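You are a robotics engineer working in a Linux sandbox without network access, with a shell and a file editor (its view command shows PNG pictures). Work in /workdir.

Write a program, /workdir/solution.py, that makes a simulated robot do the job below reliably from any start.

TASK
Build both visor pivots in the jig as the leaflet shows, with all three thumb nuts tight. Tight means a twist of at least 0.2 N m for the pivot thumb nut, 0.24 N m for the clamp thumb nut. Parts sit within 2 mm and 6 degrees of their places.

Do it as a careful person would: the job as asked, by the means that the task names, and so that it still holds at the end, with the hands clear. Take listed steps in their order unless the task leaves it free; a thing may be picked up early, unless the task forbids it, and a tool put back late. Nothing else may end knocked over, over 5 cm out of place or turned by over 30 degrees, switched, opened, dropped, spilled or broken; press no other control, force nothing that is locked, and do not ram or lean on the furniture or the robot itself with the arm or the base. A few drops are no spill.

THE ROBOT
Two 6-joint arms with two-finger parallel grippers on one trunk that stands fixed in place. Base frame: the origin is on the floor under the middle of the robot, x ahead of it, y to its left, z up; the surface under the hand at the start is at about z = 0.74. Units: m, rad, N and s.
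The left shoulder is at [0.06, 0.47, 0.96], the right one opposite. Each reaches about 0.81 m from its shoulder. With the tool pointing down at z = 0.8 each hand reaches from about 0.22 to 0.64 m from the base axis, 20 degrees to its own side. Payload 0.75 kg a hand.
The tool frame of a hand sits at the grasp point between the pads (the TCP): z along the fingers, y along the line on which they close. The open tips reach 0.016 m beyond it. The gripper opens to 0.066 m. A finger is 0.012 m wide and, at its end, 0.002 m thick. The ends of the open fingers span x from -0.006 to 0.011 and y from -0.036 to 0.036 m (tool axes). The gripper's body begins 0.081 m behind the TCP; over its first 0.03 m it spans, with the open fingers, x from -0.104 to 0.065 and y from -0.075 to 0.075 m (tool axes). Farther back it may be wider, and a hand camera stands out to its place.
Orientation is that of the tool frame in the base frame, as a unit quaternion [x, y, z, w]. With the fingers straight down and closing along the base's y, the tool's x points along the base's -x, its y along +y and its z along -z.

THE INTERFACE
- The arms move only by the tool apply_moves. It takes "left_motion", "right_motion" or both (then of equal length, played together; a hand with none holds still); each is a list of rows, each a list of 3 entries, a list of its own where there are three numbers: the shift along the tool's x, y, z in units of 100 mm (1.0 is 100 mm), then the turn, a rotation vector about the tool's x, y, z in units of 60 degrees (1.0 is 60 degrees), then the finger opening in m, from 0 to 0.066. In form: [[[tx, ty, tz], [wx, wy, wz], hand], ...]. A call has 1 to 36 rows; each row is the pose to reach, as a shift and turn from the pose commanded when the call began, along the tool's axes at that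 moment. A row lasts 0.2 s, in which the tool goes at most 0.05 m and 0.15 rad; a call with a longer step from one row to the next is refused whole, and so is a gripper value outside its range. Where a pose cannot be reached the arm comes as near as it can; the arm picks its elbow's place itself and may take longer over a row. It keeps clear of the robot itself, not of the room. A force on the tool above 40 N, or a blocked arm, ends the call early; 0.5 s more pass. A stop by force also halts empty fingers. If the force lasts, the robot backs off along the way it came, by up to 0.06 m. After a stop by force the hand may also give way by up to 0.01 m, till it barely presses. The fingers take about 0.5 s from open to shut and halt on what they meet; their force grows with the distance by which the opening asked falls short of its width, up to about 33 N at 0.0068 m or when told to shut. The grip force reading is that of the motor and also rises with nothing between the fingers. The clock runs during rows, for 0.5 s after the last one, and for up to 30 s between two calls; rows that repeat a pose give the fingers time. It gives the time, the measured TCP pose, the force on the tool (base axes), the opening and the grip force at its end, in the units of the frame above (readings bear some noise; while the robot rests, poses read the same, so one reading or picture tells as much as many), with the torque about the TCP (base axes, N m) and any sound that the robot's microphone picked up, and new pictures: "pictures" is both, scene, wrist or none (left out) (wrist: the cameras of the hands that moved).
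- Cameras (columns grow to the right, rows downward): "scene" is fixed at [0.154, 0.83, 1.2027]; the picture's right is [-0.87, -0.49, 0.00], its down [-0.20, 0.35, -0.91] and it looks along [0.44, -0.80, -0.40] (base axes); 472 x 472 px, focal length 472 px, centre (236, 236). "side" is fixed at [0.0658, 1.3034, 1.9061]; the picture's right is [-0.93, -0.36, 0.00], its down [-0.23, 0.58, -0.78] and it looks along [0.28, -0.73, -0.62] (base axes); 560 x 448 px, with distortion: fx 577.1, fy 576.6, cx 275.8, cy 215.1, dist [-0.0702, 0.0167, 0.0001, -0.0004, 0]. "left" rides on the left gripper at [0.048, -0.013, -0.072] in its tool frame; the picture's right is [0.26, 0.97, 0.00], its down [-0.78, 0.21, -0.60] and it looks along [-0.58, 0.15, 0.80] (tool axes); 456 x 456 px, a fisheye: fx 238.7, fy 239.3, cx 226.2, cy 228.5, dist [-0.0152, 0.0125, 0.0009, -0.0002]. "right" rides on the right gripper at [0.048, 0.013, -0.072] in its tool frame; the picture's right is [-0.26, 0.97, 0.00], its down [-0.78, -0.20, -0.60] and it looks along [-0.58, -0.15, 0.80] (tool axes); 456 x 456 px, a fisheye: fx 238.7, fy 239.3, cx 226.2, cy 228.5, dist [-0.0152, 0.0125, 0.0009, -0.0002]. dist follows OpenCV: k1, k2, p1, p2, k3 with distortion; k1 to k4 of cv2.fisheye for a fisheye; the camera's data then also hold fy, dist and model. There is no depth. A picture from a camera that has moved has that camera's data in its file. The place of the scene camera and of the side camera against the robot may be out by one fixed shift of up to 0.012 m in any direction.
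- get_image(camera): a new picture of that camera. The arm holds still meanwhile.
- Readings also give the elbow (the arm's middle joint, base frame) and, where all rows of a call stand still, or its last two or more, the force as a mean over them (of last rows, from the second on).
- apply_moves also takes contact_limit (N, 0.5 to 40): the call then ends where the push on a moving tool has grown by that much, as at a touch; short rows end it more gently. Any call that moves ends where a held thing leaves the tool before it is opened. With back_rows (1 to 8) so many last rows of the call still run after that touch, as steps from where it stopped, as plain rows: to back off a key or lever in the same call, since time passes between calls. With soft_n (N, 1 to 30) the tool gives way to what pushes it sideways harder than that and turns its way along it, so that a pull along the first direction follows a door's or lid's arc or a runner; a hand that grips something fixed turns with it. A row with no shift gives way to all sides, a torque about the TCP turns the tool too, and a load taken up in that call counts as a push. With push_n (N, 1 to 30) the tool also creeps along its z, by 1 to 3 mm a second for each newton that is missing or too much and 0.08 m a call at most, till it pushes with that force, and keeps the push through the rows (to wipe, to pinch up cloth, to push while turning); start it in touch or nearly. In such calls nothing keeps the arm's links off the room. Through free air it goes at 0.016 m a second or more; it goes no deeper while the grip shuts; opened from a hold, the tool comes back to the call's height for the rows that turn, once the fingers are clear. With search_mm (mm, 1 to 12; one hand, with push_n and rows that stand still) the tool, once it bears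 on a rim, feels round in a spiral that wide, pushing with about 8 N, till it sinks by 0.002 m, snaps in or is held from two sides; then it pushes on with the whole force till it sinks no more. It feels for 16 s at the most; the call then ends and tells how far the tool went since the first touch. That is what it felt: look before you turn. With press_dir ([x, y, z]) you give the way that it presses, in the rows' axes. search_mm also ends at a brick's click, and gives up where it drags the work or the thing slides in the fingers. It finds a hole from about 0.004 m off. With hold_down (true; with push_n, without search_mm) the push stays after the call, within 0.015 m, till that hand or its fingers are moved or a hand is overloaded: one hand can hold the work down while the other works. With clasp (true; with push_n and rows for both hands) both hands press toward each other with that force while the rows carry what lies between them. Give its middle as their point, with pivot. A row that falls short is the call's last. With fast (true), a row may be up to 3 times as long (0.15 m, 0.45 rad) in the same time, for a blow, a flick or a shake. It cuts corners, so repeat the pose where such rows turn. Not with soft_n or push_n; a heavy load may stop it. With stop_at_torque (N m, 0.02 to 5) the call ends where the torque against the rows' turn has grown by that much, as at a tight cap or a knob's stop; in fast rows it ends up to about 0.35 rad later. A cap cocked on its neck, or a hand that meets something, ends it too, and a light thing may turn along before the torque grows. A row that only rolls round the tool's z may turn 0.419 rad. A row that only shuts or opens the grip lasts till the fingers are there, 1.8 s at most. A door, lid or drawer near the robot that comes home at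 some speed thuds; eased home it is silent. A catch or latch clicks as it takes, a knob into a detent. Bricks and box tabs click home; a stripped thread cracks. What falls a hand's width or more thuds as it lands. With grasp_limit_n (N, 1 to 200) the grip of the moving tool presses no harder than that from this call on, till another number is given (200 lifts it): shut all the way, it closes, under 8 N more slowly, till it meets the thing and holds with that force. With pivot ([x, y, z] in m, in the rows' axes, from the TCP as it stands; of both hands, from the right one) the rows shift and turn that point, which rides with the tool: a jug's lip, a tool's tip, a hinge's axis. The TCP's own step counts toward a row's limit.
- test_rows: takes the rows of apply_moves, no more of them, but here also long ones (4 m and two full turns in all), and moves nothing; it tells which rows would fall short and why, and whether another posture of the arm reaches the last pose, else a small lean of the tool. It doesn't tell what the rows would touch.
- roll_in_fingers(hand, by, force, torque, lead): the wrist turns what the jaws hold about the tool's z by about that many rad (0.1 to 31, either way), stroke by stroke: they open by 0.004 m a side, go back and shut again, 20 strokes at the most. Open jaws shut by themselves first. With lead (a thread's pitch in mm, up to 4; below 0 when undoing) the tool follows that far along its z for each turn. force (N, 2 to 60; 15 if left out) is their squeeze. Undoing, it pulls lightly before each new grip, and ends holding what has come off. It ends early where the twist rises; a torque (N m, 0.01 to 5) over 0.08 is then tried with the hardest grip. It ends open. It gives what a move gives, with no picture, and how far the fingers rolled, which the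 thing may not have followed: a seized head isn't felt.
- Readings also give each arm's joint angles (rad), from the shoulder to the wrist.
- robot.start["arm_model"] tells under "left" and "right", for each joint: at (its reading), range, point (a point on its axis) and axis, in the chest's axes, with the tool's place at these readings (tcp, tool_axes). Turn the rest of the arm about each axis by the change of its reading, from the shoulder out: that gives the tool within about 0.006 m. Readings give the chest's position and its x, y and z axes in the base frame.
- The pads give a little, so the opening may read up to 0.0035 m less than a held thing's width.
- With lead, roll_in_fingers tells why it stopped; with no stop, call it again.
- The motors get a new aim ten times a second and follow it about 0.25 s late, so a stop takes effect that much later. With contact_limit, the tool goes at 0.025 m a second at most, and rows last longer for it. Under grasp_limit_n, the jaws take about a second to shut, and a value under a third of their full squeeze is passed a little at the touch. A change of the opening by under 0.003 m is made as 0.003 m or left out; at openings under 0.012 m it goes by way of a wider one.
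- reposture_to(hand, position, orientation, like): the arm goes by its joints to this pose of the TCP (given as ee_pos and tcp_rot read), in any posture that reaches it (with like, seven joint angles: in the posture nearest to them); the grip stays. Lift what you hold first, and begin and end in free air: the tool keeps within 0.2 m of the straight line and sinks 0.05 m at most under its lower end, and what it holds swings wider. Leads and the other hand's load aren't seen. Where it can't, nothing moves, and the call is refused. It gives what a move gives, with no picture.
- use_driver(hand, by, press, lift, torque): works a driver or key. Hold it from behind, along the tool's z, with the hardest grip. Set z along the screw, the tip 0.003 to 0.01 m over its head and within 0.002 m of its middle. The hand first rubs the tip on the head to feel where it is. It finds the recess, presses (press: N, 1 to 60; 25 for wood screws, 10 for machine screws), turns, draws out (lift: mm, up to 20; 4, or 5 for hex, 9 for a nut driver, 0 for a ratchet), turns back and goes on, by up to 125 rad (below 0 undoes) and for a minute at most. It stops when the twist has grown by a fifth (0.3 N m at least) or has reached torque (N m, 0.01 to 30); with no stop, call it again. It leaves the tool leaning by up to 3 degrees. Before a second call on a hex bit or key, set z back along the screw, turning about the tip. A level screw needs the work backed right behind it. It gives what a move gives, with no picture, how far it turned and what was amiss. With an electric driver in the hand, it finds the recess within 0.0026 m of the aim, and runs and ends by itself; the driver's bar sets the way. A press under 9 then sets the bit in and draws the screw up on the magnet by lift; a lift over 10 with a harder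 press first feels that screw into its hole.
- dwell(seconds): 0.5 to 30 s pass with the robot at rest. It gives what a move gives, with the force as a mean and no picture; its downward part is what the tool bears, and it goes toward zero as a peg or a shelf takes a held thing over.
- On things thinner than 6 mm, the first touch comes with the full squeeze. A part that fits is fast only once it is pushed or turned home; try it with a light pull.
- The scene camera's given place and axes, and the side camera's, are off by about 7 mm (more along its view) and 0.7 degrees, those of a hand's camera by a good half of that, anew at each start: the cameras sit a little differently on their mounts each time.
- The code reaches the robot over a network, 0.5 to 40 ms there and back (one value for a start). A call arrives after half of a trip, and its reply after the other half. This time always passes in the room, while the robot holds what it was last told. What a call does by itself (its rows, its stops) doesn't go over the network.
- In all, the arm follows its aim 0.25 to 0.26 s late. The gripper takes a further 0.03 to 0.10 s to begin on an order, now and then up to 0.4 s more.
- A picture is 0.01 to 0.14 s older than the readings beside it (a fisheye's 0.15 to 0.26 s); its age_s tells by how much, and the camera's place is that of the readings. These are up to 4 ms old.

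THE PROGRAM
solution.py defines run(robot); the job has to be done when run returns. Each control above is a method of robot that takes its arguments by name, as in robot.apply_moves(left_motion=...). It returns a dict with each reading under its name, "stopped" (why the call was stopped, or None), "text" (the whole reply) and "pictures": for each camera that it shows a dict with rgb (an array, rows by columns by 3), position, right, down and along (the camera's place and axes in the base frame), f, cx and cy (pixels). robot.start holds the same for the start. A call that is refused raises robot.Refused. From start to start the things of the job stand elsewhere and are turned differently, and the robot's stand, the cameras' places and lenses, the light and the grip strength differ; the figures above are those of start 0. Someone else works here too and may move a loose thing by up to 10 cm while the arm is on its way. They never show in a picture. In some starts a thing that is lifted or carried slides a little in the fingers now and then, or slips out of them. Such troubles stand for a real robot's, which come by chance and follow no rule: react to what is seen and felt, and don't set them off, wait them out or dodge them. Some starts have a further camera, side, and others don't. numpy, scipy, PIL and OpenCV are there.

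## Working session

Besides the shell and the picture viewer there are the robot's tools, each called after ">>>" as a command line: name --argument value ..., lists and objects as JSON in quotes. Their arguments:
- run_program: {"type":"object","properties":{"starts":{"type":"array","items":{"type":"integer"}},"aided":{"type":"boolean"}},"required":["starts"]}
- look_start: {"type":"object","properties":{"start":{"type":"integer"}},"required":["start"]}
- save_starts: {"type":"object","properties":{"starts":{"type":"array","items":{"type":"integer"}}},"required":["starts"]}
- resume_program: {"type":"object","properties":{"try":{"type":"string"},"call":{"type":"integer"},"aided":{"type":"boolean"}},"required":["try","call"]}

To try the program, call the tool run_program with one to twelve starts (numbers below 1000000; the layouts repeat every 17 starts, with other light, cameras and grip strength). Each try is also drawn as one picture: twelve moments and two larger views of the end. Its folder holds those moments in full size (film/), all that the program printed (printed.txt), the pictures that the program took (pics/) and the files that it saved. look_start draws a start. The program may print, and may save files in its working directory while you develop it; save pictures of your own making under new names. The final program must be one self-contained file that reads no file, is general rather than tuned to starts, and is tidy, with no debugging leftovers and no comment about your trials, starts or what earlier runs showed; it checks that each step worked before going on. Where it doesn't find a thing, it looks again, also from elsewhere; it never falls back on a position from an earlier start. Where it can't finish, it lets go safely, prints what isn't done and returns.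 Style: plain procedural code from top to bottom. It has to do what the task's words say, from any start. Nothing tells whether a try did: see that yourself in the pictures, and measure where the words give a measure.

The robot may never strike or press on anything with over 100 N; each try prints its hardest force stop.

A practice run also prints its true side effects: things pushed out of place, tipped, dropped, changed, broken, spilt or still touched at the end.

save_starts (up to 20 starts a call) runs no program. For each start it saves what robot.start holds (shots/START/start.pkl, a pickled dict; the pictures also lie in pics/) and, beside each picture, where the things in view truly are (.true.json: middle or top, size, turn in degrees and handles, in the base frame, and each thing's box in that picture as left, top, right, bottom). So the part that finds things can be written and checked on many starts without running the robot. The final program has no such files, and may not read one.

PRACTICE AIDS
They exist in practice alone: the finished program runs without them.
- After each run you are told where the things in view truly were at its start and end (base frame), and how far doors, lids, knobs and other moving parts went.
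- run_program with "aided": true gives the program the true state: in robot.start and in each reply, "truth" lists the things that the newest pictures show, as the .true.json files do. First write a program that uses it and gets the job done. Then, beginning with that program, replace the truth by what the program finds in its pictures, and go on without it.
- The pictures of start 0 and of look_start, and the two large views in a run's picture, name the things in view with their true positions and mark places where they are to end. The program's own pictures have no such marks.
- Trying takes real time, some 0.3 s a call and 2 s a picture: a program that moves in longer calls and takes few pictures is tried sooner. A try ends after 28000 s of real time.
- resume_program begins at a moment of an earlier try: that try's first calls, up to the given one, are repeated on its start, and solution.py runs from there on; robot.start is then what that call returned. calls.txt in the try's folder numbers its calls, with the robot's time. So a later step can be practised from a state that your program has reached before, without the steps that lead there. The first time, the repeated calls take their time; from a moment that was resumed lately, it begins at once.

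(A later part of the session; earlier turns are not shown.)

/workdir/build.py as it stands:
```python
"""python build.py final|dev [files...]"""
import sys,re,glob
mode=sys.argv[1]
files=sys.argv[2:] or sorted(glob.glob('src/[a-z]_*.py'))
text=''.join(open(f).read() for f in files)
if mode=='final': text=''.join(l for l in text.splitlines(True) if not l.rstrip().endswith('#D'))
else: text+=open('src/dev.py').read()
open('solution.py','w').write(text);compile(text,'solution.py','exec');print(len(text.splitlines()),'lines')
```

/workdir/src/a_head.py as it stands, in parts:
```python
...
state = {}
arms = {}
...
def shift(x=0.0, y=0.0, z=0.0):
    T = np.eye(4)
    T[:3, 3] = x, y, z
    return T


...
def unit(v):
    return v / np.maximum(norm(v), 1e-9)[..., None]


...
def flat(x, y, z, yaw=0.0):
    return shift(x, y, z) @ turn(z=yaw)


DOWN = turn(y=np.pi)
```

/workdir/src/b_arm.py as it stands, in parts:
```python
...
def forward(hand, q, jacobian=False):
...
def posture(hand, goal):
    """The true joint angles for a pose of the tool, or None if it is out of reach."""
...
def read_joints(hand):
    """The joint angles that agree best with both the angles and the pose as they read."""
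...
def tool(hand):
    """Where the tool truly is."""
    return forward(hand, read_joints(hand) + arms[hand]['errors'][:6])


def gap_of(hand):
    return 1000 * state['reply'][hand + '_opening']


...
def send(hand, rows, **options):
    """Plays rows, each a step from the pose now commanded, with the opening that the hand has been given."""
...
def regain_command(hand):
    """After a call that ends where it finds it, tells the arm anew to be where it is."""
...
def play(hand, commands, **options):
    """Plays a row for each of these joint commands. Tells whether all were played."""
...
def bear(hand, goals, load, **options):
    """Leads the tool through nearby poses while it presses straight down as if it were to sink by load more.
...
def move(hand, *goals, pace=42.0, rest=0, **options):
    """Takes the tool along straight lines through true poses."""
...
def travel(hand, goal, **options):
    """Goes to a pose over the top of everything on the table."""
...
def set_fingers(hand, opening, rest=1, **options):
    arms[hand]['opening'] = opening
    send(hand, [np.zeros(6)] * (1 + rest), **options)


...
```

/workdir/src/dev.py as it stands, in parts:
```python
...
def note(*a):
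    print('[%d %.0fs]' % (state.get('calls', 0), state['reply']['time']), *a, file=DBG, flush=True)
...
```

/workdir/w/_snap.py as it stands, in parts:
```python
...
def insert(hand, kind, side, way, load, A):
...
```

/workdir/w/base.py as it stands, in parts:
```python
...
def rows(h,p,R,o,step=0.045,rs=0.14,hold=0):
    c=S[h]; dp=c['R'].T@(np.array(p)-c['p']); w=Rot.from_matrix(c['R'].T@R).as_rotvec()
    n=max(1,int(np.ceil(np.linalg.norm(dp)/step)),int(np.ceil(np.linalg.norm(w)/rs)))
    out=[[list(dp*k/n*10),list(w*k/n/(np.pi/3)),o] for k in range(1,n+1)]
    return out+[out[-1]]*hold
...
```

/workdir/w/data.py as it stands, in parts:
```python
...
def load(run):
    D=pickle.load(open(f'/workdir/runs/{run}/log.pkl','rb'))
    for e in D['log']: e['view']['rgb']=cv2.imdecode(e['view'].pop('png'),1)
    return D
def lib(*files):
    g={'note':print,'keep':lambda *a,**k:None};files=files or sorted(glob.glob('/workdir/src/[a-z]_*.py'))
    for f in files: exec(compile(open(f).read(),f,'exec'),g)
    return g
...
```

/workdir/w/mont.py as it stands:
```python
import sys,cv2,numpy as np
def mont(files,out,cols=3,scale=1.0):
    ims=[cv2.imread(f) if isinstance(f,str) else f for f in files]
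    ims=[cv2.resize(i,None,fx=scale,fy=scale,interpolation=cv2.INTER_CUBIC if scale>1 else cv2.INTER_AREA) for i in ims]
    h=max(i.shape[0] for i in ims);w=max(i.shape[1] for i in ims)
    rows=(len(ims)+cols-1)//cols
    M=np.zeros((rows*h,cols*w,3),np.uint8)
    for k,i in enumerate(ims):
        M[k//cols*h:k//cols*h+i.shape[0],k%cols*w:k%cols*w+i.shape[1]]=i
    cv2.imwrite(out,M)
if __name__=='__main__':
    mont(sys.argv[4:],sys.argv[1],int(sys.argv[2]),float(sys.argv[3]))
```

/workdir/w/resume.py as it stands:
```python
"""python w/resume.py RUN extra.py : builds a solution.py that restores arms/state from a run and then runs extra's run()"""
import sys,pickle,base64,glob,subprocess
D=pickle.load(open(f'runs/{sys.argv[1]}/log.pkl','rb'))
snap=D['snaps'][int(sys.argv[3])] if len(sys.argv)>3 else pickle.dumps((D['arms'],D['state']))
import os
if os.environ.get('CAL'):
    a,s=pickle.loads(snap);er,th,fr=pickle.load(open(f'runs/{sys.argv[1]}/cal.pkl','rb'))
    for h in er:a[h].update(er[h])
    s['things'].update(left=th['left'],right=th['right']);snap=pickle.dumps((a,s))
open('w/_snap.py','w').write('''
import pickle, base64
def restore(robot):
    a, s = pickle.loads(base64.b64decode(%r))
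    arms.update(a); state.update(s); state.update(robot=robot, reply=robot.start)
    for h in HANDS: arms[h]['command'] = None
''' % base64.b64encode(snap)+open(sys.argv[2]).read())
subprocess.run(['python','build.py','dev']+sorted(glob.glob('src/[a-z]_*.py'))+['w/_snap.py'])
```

View /workdir/w/a.png

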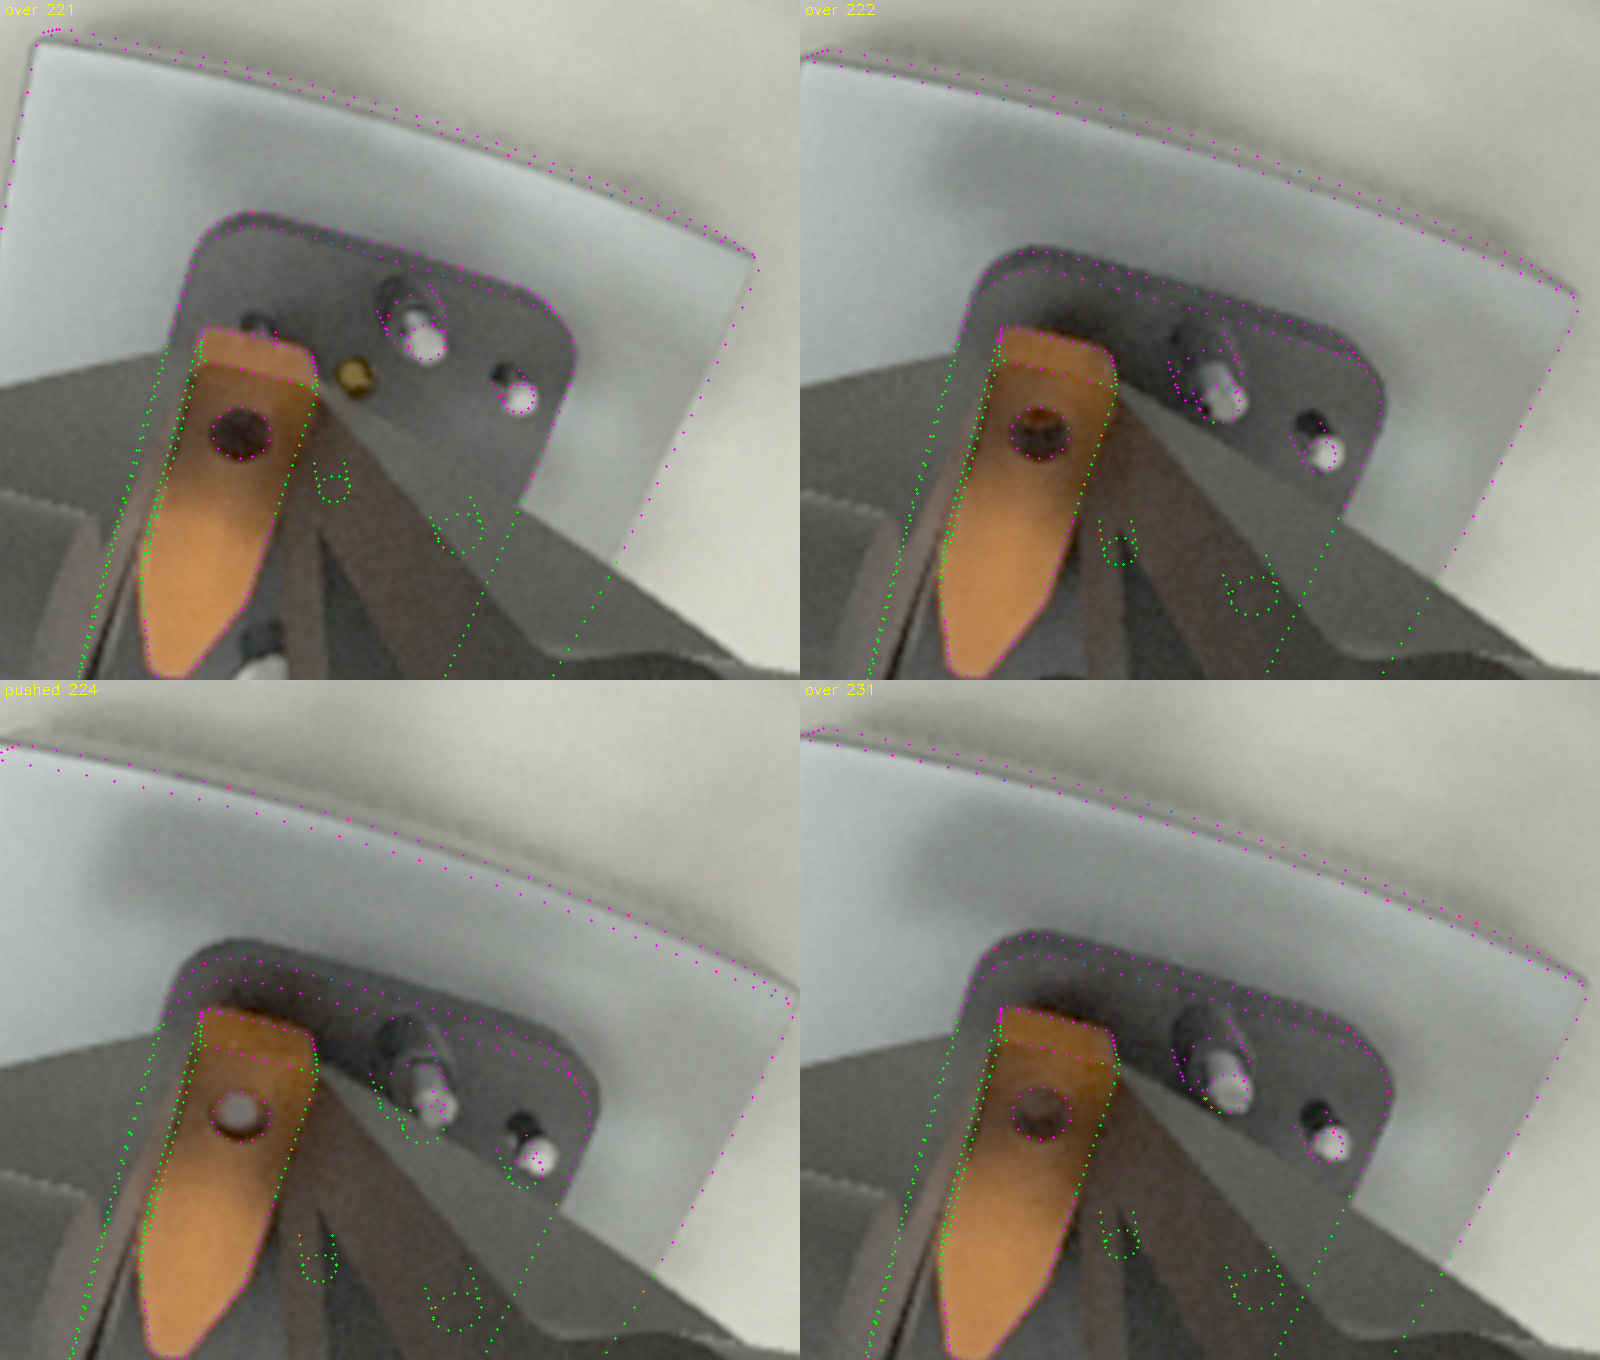

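```bash
cd /workdir && export OMP_NUM_THREADS=1 OPENBLAS_NUM_THREADS=1
cat > w/x_nut.py <<'E'
def roll(hand, angle, n=None, rest=0, **o):
    n = n or int(abs(angle) / 0.41) + 1
    arms[hand]['command'] = arms[hand]['command'] + np.r_[np.zeros(5), angle * arms[hand]['sense']]
    return send(hand, [np.r_[np.zeros(5), angle * min(k, n) / n] for k in range(1, n + 1 + rest)], **o)
def where(what, hand='right'):
    r = state['reply']; Y = [t['yaw'] for t in r.get('truth') or [] if t['name'] in ('clamp thumb nut', 'pivot jig')]
    note(what, 'q7 %.1f deg' % np.degrees(read_joints(hand)[5]), Y, 'F', np.array(r[hand + '_ft_force']), 'tz', r[hand + '_torque'][2], 'gap %.1f' % gap_of(hand), r[hand + '_grip_force'],
         None if arms[hand]['command'] is None else (read_joints(hand) - arms[hand]['command']) * 1e3)
def run(robot):
    restore(robot)
    hand = 'right'; arms[hand]['opening'] = 38.5
    regain_command(hand)
    bear(hand, [shift(z=2) @ tool(hand)], None)
    roll(hand, -4, pictures='wrist', rest=1); where('back')
    set_fingers(hand, 0, grasp_limit_n=200, pictures='wrist'); where('hard')
    for a, n in [(0.05, 1)] * 4 + [(0.1, 1)] * 6 + [(0.3, 1)] * 3 + [(1.6, 4)]:
        roll(hand, a, n, pictures='wrist'); where('%.2f' % a)
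        if arms[hand]['command'] is None: regain_command(hand)
    set_fingers(hand, 38.5, pictures='wrist'); where('open')
    move(hand, shift(z=50) @ tool(hand), pace=10)
    rng = np.random.default_rng(0); out = []
    for point in ((416, -40), (455, -95)):
        goal = flat(*point, 835, 0.6) @ DOWN
        travel(hand, goal); q0 = posture(hand, goal) - arms[hand]['errors'][:6]
        for name, swing, pattern in (('A', (12, 0, -20, 20, 20, 20), (1, 1, 0, 0)), ('B', (20, 0, -30, 35, 35, 35), (1, 1, .5, 0, 0)), ('C', (20, 0, 30, -35, -35, 35), (1, 1, .5, 0, 0)), ('D', (12, 0, -20, 20, 20, 20), (1, 1, .5, .2, 0, 0)), ('E', (0, 0, 0, 0, 0, 0), (0, 0))):
            for k in range(9):
                q = q0 + rng.uniform(-2, 2, 6) / 1000
                up = np.array([0, -60, 0, 0, 0, 0]) / 1000
                play(hand, [q + up + np.array(swing) / 1000 * f for f in pattern] + [q + up / 3, q, q])
                out.append((point, name, q, read_joints(hand)))
    pickle.dump(out, open('peck.pkl', 'wb'))
E
python w/resume.py 015_start1 w/x_nut.py
```

```text
1501 lines
```

>>> resume_program --try "runs/015_start1" --call 180 --aided true

```text
start 1: the program ran to its end; ended at 549 s after 112 calls; force stops 0; side effects: none; picture: runs/016_start1/film.png
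truly, at the start (base frame, m): pivot jig middle [0.476, -0.048, 0.761], turned 134.0 degrees; back plate middle [0.371, 0.209, 0.766], turned 89.0 degrees; ratchet wheel middle [0.295, 0.154, 0.744], turned 95.0 degrees; pawl middle [0.455, 0.374, 0.752], turned -73.0 degrees; buffer middle [0.293, 0.338, 0.744], turned 39.0 degrees; release catch middle [0.496, 0.191, 0.756], turned 96.0 degrees; pivot cover middle [0.586, 0.359, 0.75], turned -83.0 degrees; back plate middle [0.354, -0.375, 0.766], turned 42.0 degrees; ratchet wheel middle [0.325, -0.274, 0.752], turned -3.0 degrees; pawl middle [0.441, -0.355, 0.752], turned -95.0 degrees; buffer middle [0.552, -0.422, 0.752], turned -33.0 degrees; release catch middle [0.304, -0.215, 0.748], turned -103.0 degrees; pivot cover middle [0.515, -0.304, 0.752], turned -93.0 degrees; pivot thumb nut middle [0.583, 0.125, 0.745], turned 44.0 degrees; pivot thumb nut middle [0.374, -0.289, 0.753], turned -162.0 degrees; clamp thumb nut middle [0.471, -0.426, 0.756], turned 46.0 degrees
truly, at the end (base frame, m): pivot jig middle [0.416, -0.041, 0.761], turned 126.0 degrees; back plate middle [0.358, -0.008, 0.781], turned 103.0 degrees; ratchet wheel middle [0.295, 0.154, 0.744], turned 95.0 degrees; pawl middle [0.455, 0.374, 0.752], turned -73.0 degrees; buffer middle [0.293, 0.338, 0.744], turned 39.0 degrees; release catch middle [0.496, 0.191, 0.756], turned 96.0 degrees; pivot cover middle [0.586, 0.359, 0.75], turned -83.0 degrees; back plate middle [0.453, -0.091, 0.778], turned -55.0 degrees; ratchet wheel middle [0.325, -0.274, 0.752], turned -3.0 degrees; pawl middle [0.441, -0.355, 0.752], turned -95.0 degrees; buffer middle [0.552, -0.422, 0.752], turned -33.0 degrees; release catch middle [0.304,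 -0.215, 0.748], turned -103.0 degrees; pivot cover middle [0.515, -0.304, 0.752], turned -93.0 degrees; pivot thumb nut middle [0.583, 0.125, 0.745], turned 44.0 degrees; pivot thumb nut middle [0.374, -0.289, 0.753], turned -162.0 degrees; clamp thumb nut middle [0.416, -0.041, 0.775], turned 25.0 degrees
```

```bash
cd /workdir && sed 's/  */ /g' runs/016_start1/dbg.txt | cut -c1-200 | head -40; cat > w/t_peck.py <<'E'
import sys;sys.path.insert(0,'w')
from data import *
g=lib();G=type('G',(),g);D=load(sys.argv[1]);G.arms.update(D['arms'])
P=pickle.load(open(f'runs/{sys.argv[1]}/peck.pkl','rb'))
for key in dict.fromkeys((p[0],p[1]) for p in P):
    R=[p for p in P if (p[0],p[1])==key][1:];lag=np.array([p[3]-p[2] for p in R])*1e3
    T,J=G.forward('right',R[0][2],True);d=lag@J[:3].T/1e3;d=d-np.outer(d[:,2]/J[2,1],J[:3,1]);r=G.unit((T[:3,3]-G.arms['right']['shoulder'])*[1,1,0]);t=np.cross([0,0,1],r)
    print(key,'mean',lag.mean(0),'sd',lag.std(0),'radial %.2f tangential %.2f'%((d@r).std(),(d@t).std()))
E
python w/t_peck.py 016_start1
```

```text
[240 350s] back q7 -135.5 deg [126.0, 88.0] F [-4.5 -6.1 -0.4] tz -0.01 gap 38.6 0.0 [ 1. 24.7 3.3 -3.9 3.6 0.4]
[241 351s] hard q7 -135.5 deg [126.0, 89.0] F [-1.1 0.5 0.1] tz 0.02 gap 30.7 33.0 [ 2.8 25.1 3.1 0.3 -0.2 0.4]
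[242 352s] 0.05 q7 -133.0 deg [126.0, 87.0] F [2.4 4.3 0.9] tz 0.06 gap 30.7 33.1 [ 3. 25.7 2. 0.3 1. -5.4]
[243 353s] 0.05 q7 -130.3 deg [126.0, 84.0] F [ 2.7 4.7 -0.3] tz 0.08 gap 30.7 33.0 [ 3.2 25. 3.1 -0.5 -0.4 -8.7]
[244 354s] 0.05 q7 -127.3 deg [126.0, 81.0] F [ 2.1 4.2 -0.5] tz 0.11 gap 30.7 33.7 [ 3.1 25.2 2.9 -0.1 0.1 -5.8]
[245 354s] 0.05 q7 -124.4 deg [126.0, 78.0] F [3.3 4.1 0. ] tz 0.05 gap 30.7 33.2 [ 3.7 25. 3.4 -1.4 -1.4 -5.7]
[246 355s] 0.10 q7 -119.0 deg [126.0, 73.0] F [-5.5 -4.8 0.3] tz 0.18 gap 30.7 33.4 [ 4.5 25.7 1.7 -2.4 0.1 -12. ]
[247 356s] 0.10 q7 -113.6 deg [126.0, 67.0] F [-1.6 -0.7 -0.5] tz 0.19 gap 30.7 32.9 [ 4.4 25.5 2. -2.9 -1.1 -17.4]
[248 356s] 0.10 q7 -108.0 deg [126.0, 62.0] F [-1.3 0.8 -0.8] tz 0.27 gap 30.7 32.5 [ 4.3 25.6 1.8 -1.5 -1.2 -20. ]
[249 357s] 0.10 q7 -102.5 deg [126.0, 57.0] F [-2.6 -1.2 1.6] tz 0.24 gap 30.7 32.6 [ 4.6 25.6 1.6 -1.9 -1.4 -23.5]
[250 358s] 0.10 q7 -97.1 deg [126.0, 53.0] F [3.5 6.4 1.2] tz 0.27 gap 31.0 32.9 [ 5.1 25.6 0.9 -1.9 -1.7 -29.4]
[251 359s] 0.10 q7 -91.3 deg [126.0, 50.0] F [4.6 7.3 0. ] tz 0.44 gap 31.0 33.1 [ 6.1 25.5 1.3 -2.5 -3. -29.1]
[252 359s] 0.30 q7 -74.9 deg [126.0, 48.0] F [1.8 5.1 0.3] tz 0.6 gap 30.2 32.9 [ 7.6 26.1 0.7 -1.6 -6.5 -42.1]
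[253 360s] 0.30 q7 -58.6 deg [126.0, 36.0] F [1.6 2.4 0.2] tz 0.7 gap 30.4 33.1 [ 6.8 25.4 0.7 -3.7 -10.1 -58. ]
[254 361s] 0.30 q7 -40.0 deg [126.0, 36.0] F [-0.4 -1.6 0.4] tz 0.25 gap 30.7 32.3 [ 3.2 25.9 0.3 -4.9 -6.1 -32.4]
[255 362s] 1.60 q7 51.5 deg [126.0, 25.0] F [-6.2 -1.7 5.7] tz 0.38 gap 26.7 32.4 [ 12.4 25. 5.3 9.1 20.7 -35.3]
[256 363s] open q7 53.2 deg [126.0, 25.0] F [-3.5 -4.5 0.2] tz 0.01 gap 38.6 0.0 [ 0.7 25.2 5.3 6.6 8.2 -5.9]
((416, -40), 'A') mean [ 1.8  6.3  8.   1.2 -1.   1.3] sd [0.9 4.6 8.4 0.9 4.6 1.7] radial 0.92 tangential 0.35
((416, -40), 'B') mean [ 1.6  5.  10.2 -0.1 -2.6  1.4] sd [0.8 3.4 3.5 1.7 2.  1.8] radial 0.43 tangential 0.57
((416, -40), 'C') mean [ 2.1  6.3  9.6 -2.1  1.   1.7] sd [1.3 2.6 4.5 1.4 3.9 2.2] radial 0.42 tangential 0.57
((416, -40), 'D') mean [ 1.4  4.8  8.3 -0.5 -1.4  1.6] sd [1.1 2.8 4.4 1.6 3.7 1.2] radial 0.25 tangential 0.69
((416, -40), 'E') mean [-0.1  4.9  8.6 -1.3  0.4 -0.2] sd [1.6 3.6 3.  0.7 4.  1.5] radial 0.40 tangential 0.95
((455, -95), 'A') mean [ 1.1  6.   8.8 -0.2 -0.8  1.1] sd [1.5 2.9 5.2 1.1 4.5 1.4] radial 0.53 tangential 0.86
((455, -95), 'B') mean [ 2.4  5.4  4.4 -0.6  2.9  2.7] sd [0.6 3.8 3.3 1.3 1.7 1.8] radial 0.53 tangential 0.40
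((455, -95), 'C') mean [ 2.1  4.   7.8 -1.3  0.4  0.6] sd [1.4 2.5 4.  1.  3.1 3.2] radial 0.53 tangential 0.71
((455, -95), 'D') mean [ 2.6  5.5  3.4 -1.1  2.9  2.1] sd [0.7 1.7 3.2 1.3 2.2 1.4] radial 0.31 tangential 0.46
((455, -95), 'E') mean [ 0.3  6.6  6.1 -1.   2.7  0.7] sd [1.  3.  6.9 0.6 4.9 1.7] radial 0.78 tangential 0.54
```

View /workdir/runs/016_start1/film.png

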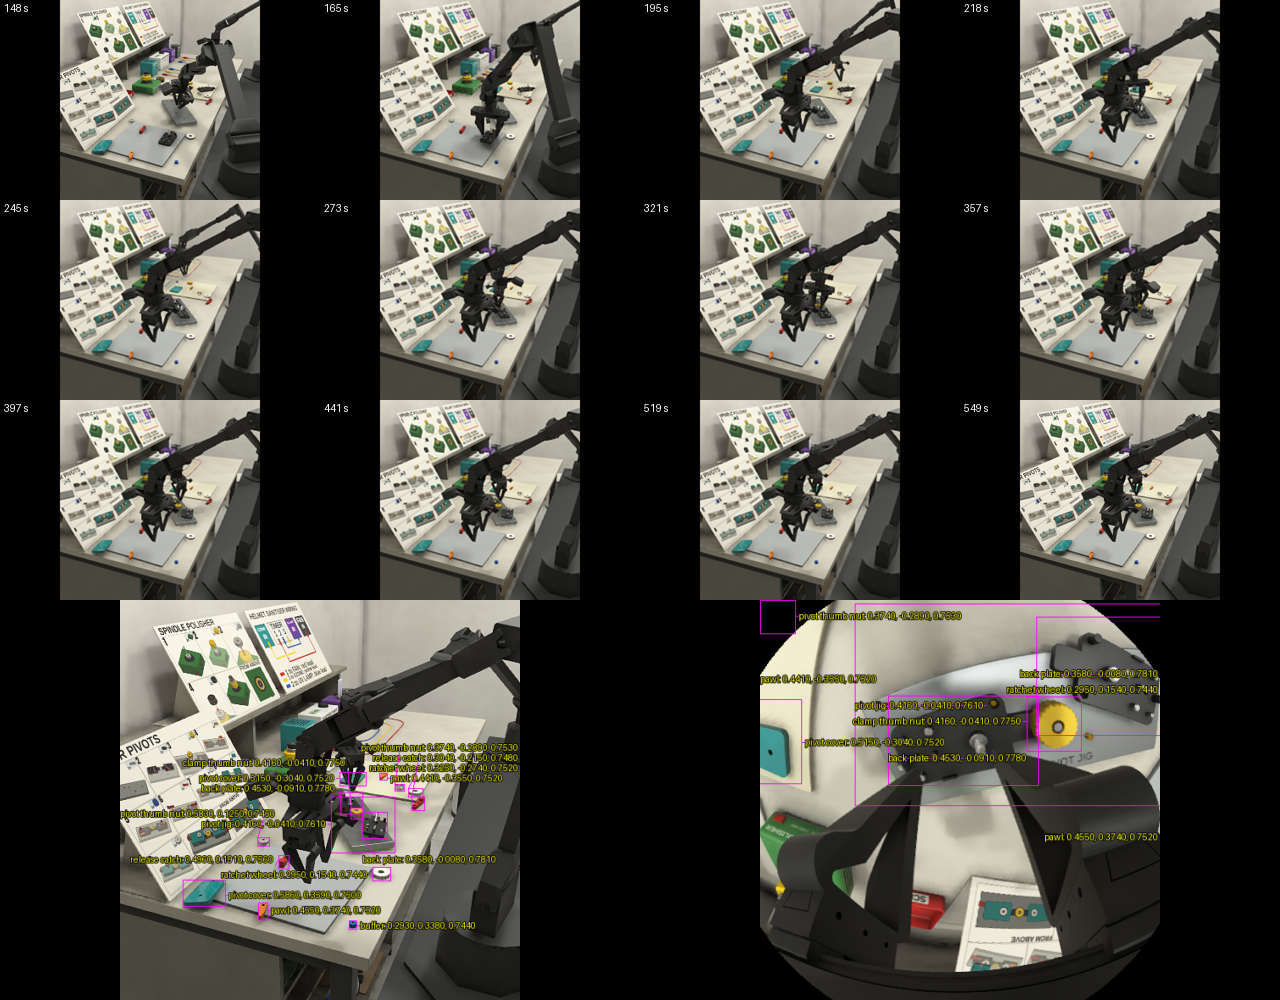

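```bash
cd /workdir && ls runs/016_start1/pics | head -50; cat runs/016_start1/printed.txt | tail
```

```text
221_right.json
221_right.png
222_right.json
222_right.png
223_right.json
223_right.png
224_right.json
224_right.png
225_right.json
225_right.png
226_right.json
226_right.png
227_right.json
227_right.png
228_right.json
228_right.png
229_right.json
229_right.png
231_right.json
231_right.png
232_right.json
232_right.png
233_right.json
233_right.png
234_right.json
234_right.png
235_right.json
235_right.png
236_right.json
236_right.png
237_right.json
237_right.png
238_right.json
238_right.png
```

```bash
cd /workdir && python - <<'E'
import sys;sys.path.insert(0,'w')
import cv2,glob
from mont import mont
F=sorted(glob.glob('runs/016_start1/pics/*.png'))
mont([cv2.imread(f)[:330] for f in (F[0],F[9],F[12],F[13],F[14],F[15],F[16])],'w/a.png',3)
E
```

```text
(no output)
```

View /workdir/w/a.png

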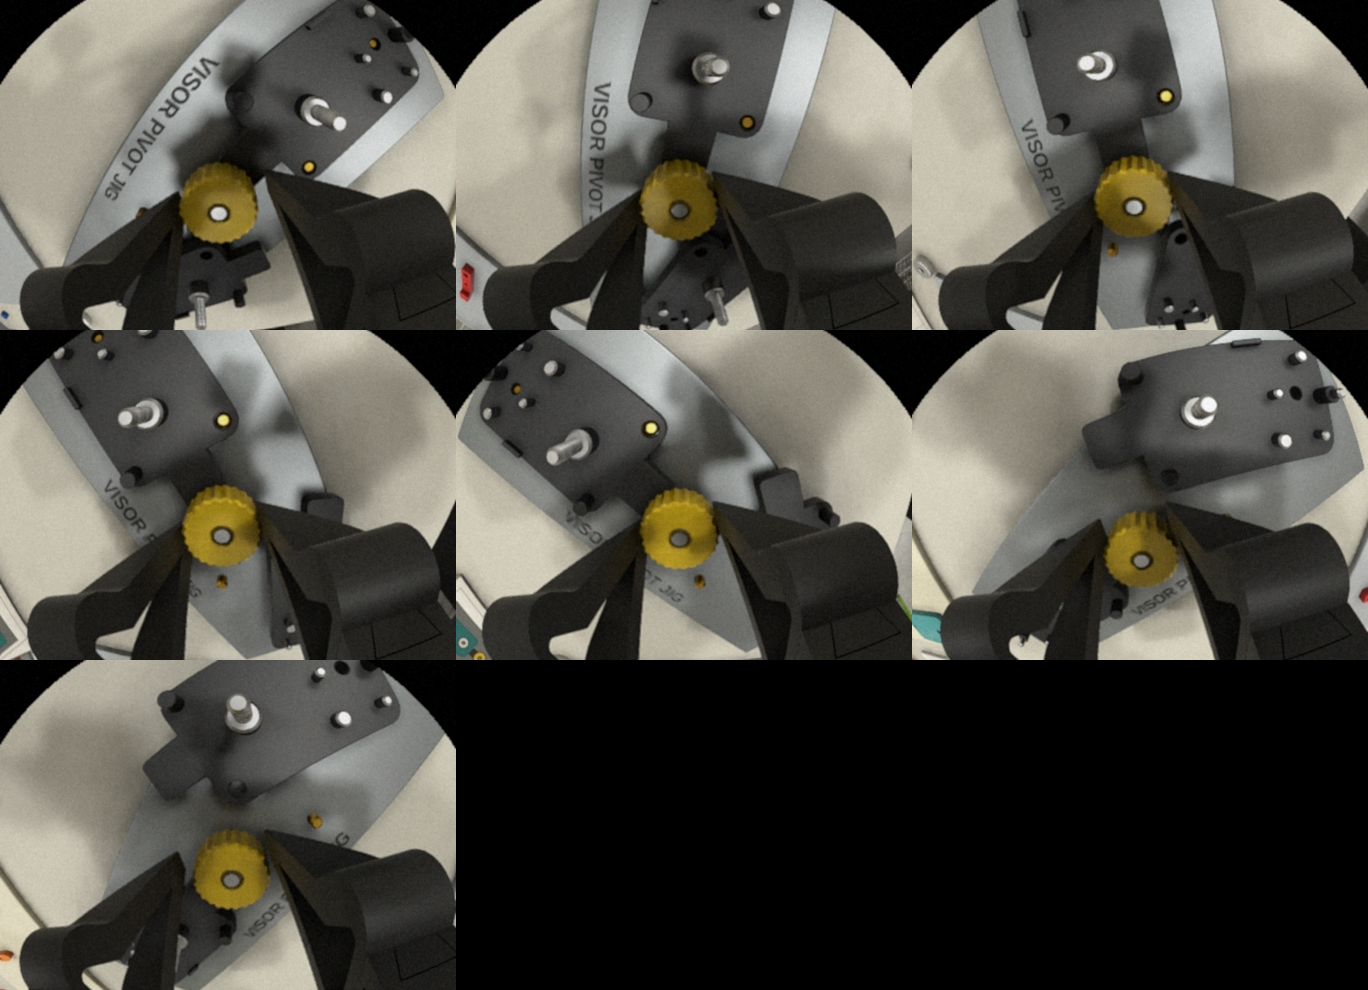

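```bash
cd /workdir && wc -l src/*.py w/*.py && cat build.py
```

```text
    73 src/a_head.py
   248 src/b_arm.py
   336 src/c_cam.py
   145 src/d_find.py
    48 src/dev.py
   102 src/e_part.py
   249 src/f_grip.py
   263 src/g_work.py
    37 w/_snap.py
    13 w/an1.py
    25 w/an2.py
    34 w/ba1.py
    44 w/base.py
    39 w/cal1.py
    29 w/cam.py
    39 w/data.py
    31 w/dims1.py
    32 w/dims2.py
    20 w/dims3.py
    25 w/dims4.py
    36 w/dims5.py
    32 w/dims6.py
    19 w/dims7.py
   125 w/edge0.py
    27 w/kin.py
    10 w/leaf.py
     0 w/look.py
    12 w/mont.py
    17 w/resume.py
    12 w/show.py
    25 w/sr.py
    15 w/t_b.py
    18 w/t_cal.py
    13 w/t_exam.py
    10 w/t_fing.py
    34 w/t_fing2.py
    14 w/t_floor.py
    13 w/t_full.py
    14 w/t_log.py
    15 w/t_ov.py
    18 w/t_part.py
     8 w/t_peck.py
    31 w/t_plan.py
    12 w/t_res.py
    21 w/t_side.py
    19 w/t_stair.py
    13 w/t_zoom.py
    10 w/tab.py
    48 w/x_data.py
   103 w/x_ins.py
    31 w/x_nut.py
    27 w/x_pull.py
    23 w/x_stair.py
    11 w/z2.py
     5 w/z3.py
    14 w/z4.py
    17 w/zoom.py
  2704 total
"""python build.py final|dev [files...]"""
import sys,re,glob
mode=sys.argv[1]
files=sys.argv[2:] or sorted(glob.glob('src/[a-z]_*.py'))
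text=''.join(open(f).read() for f in files)
if mode=='final': text=''.join(l for l in text.splitlines(True) if not l.rstrip().endswith('#D'))
else: text+=open('src/dev.py').read()
open('solution.py','w').write(text);compile(text,'solution.py','exec');print(len(text.splitlines()),'lines')
```

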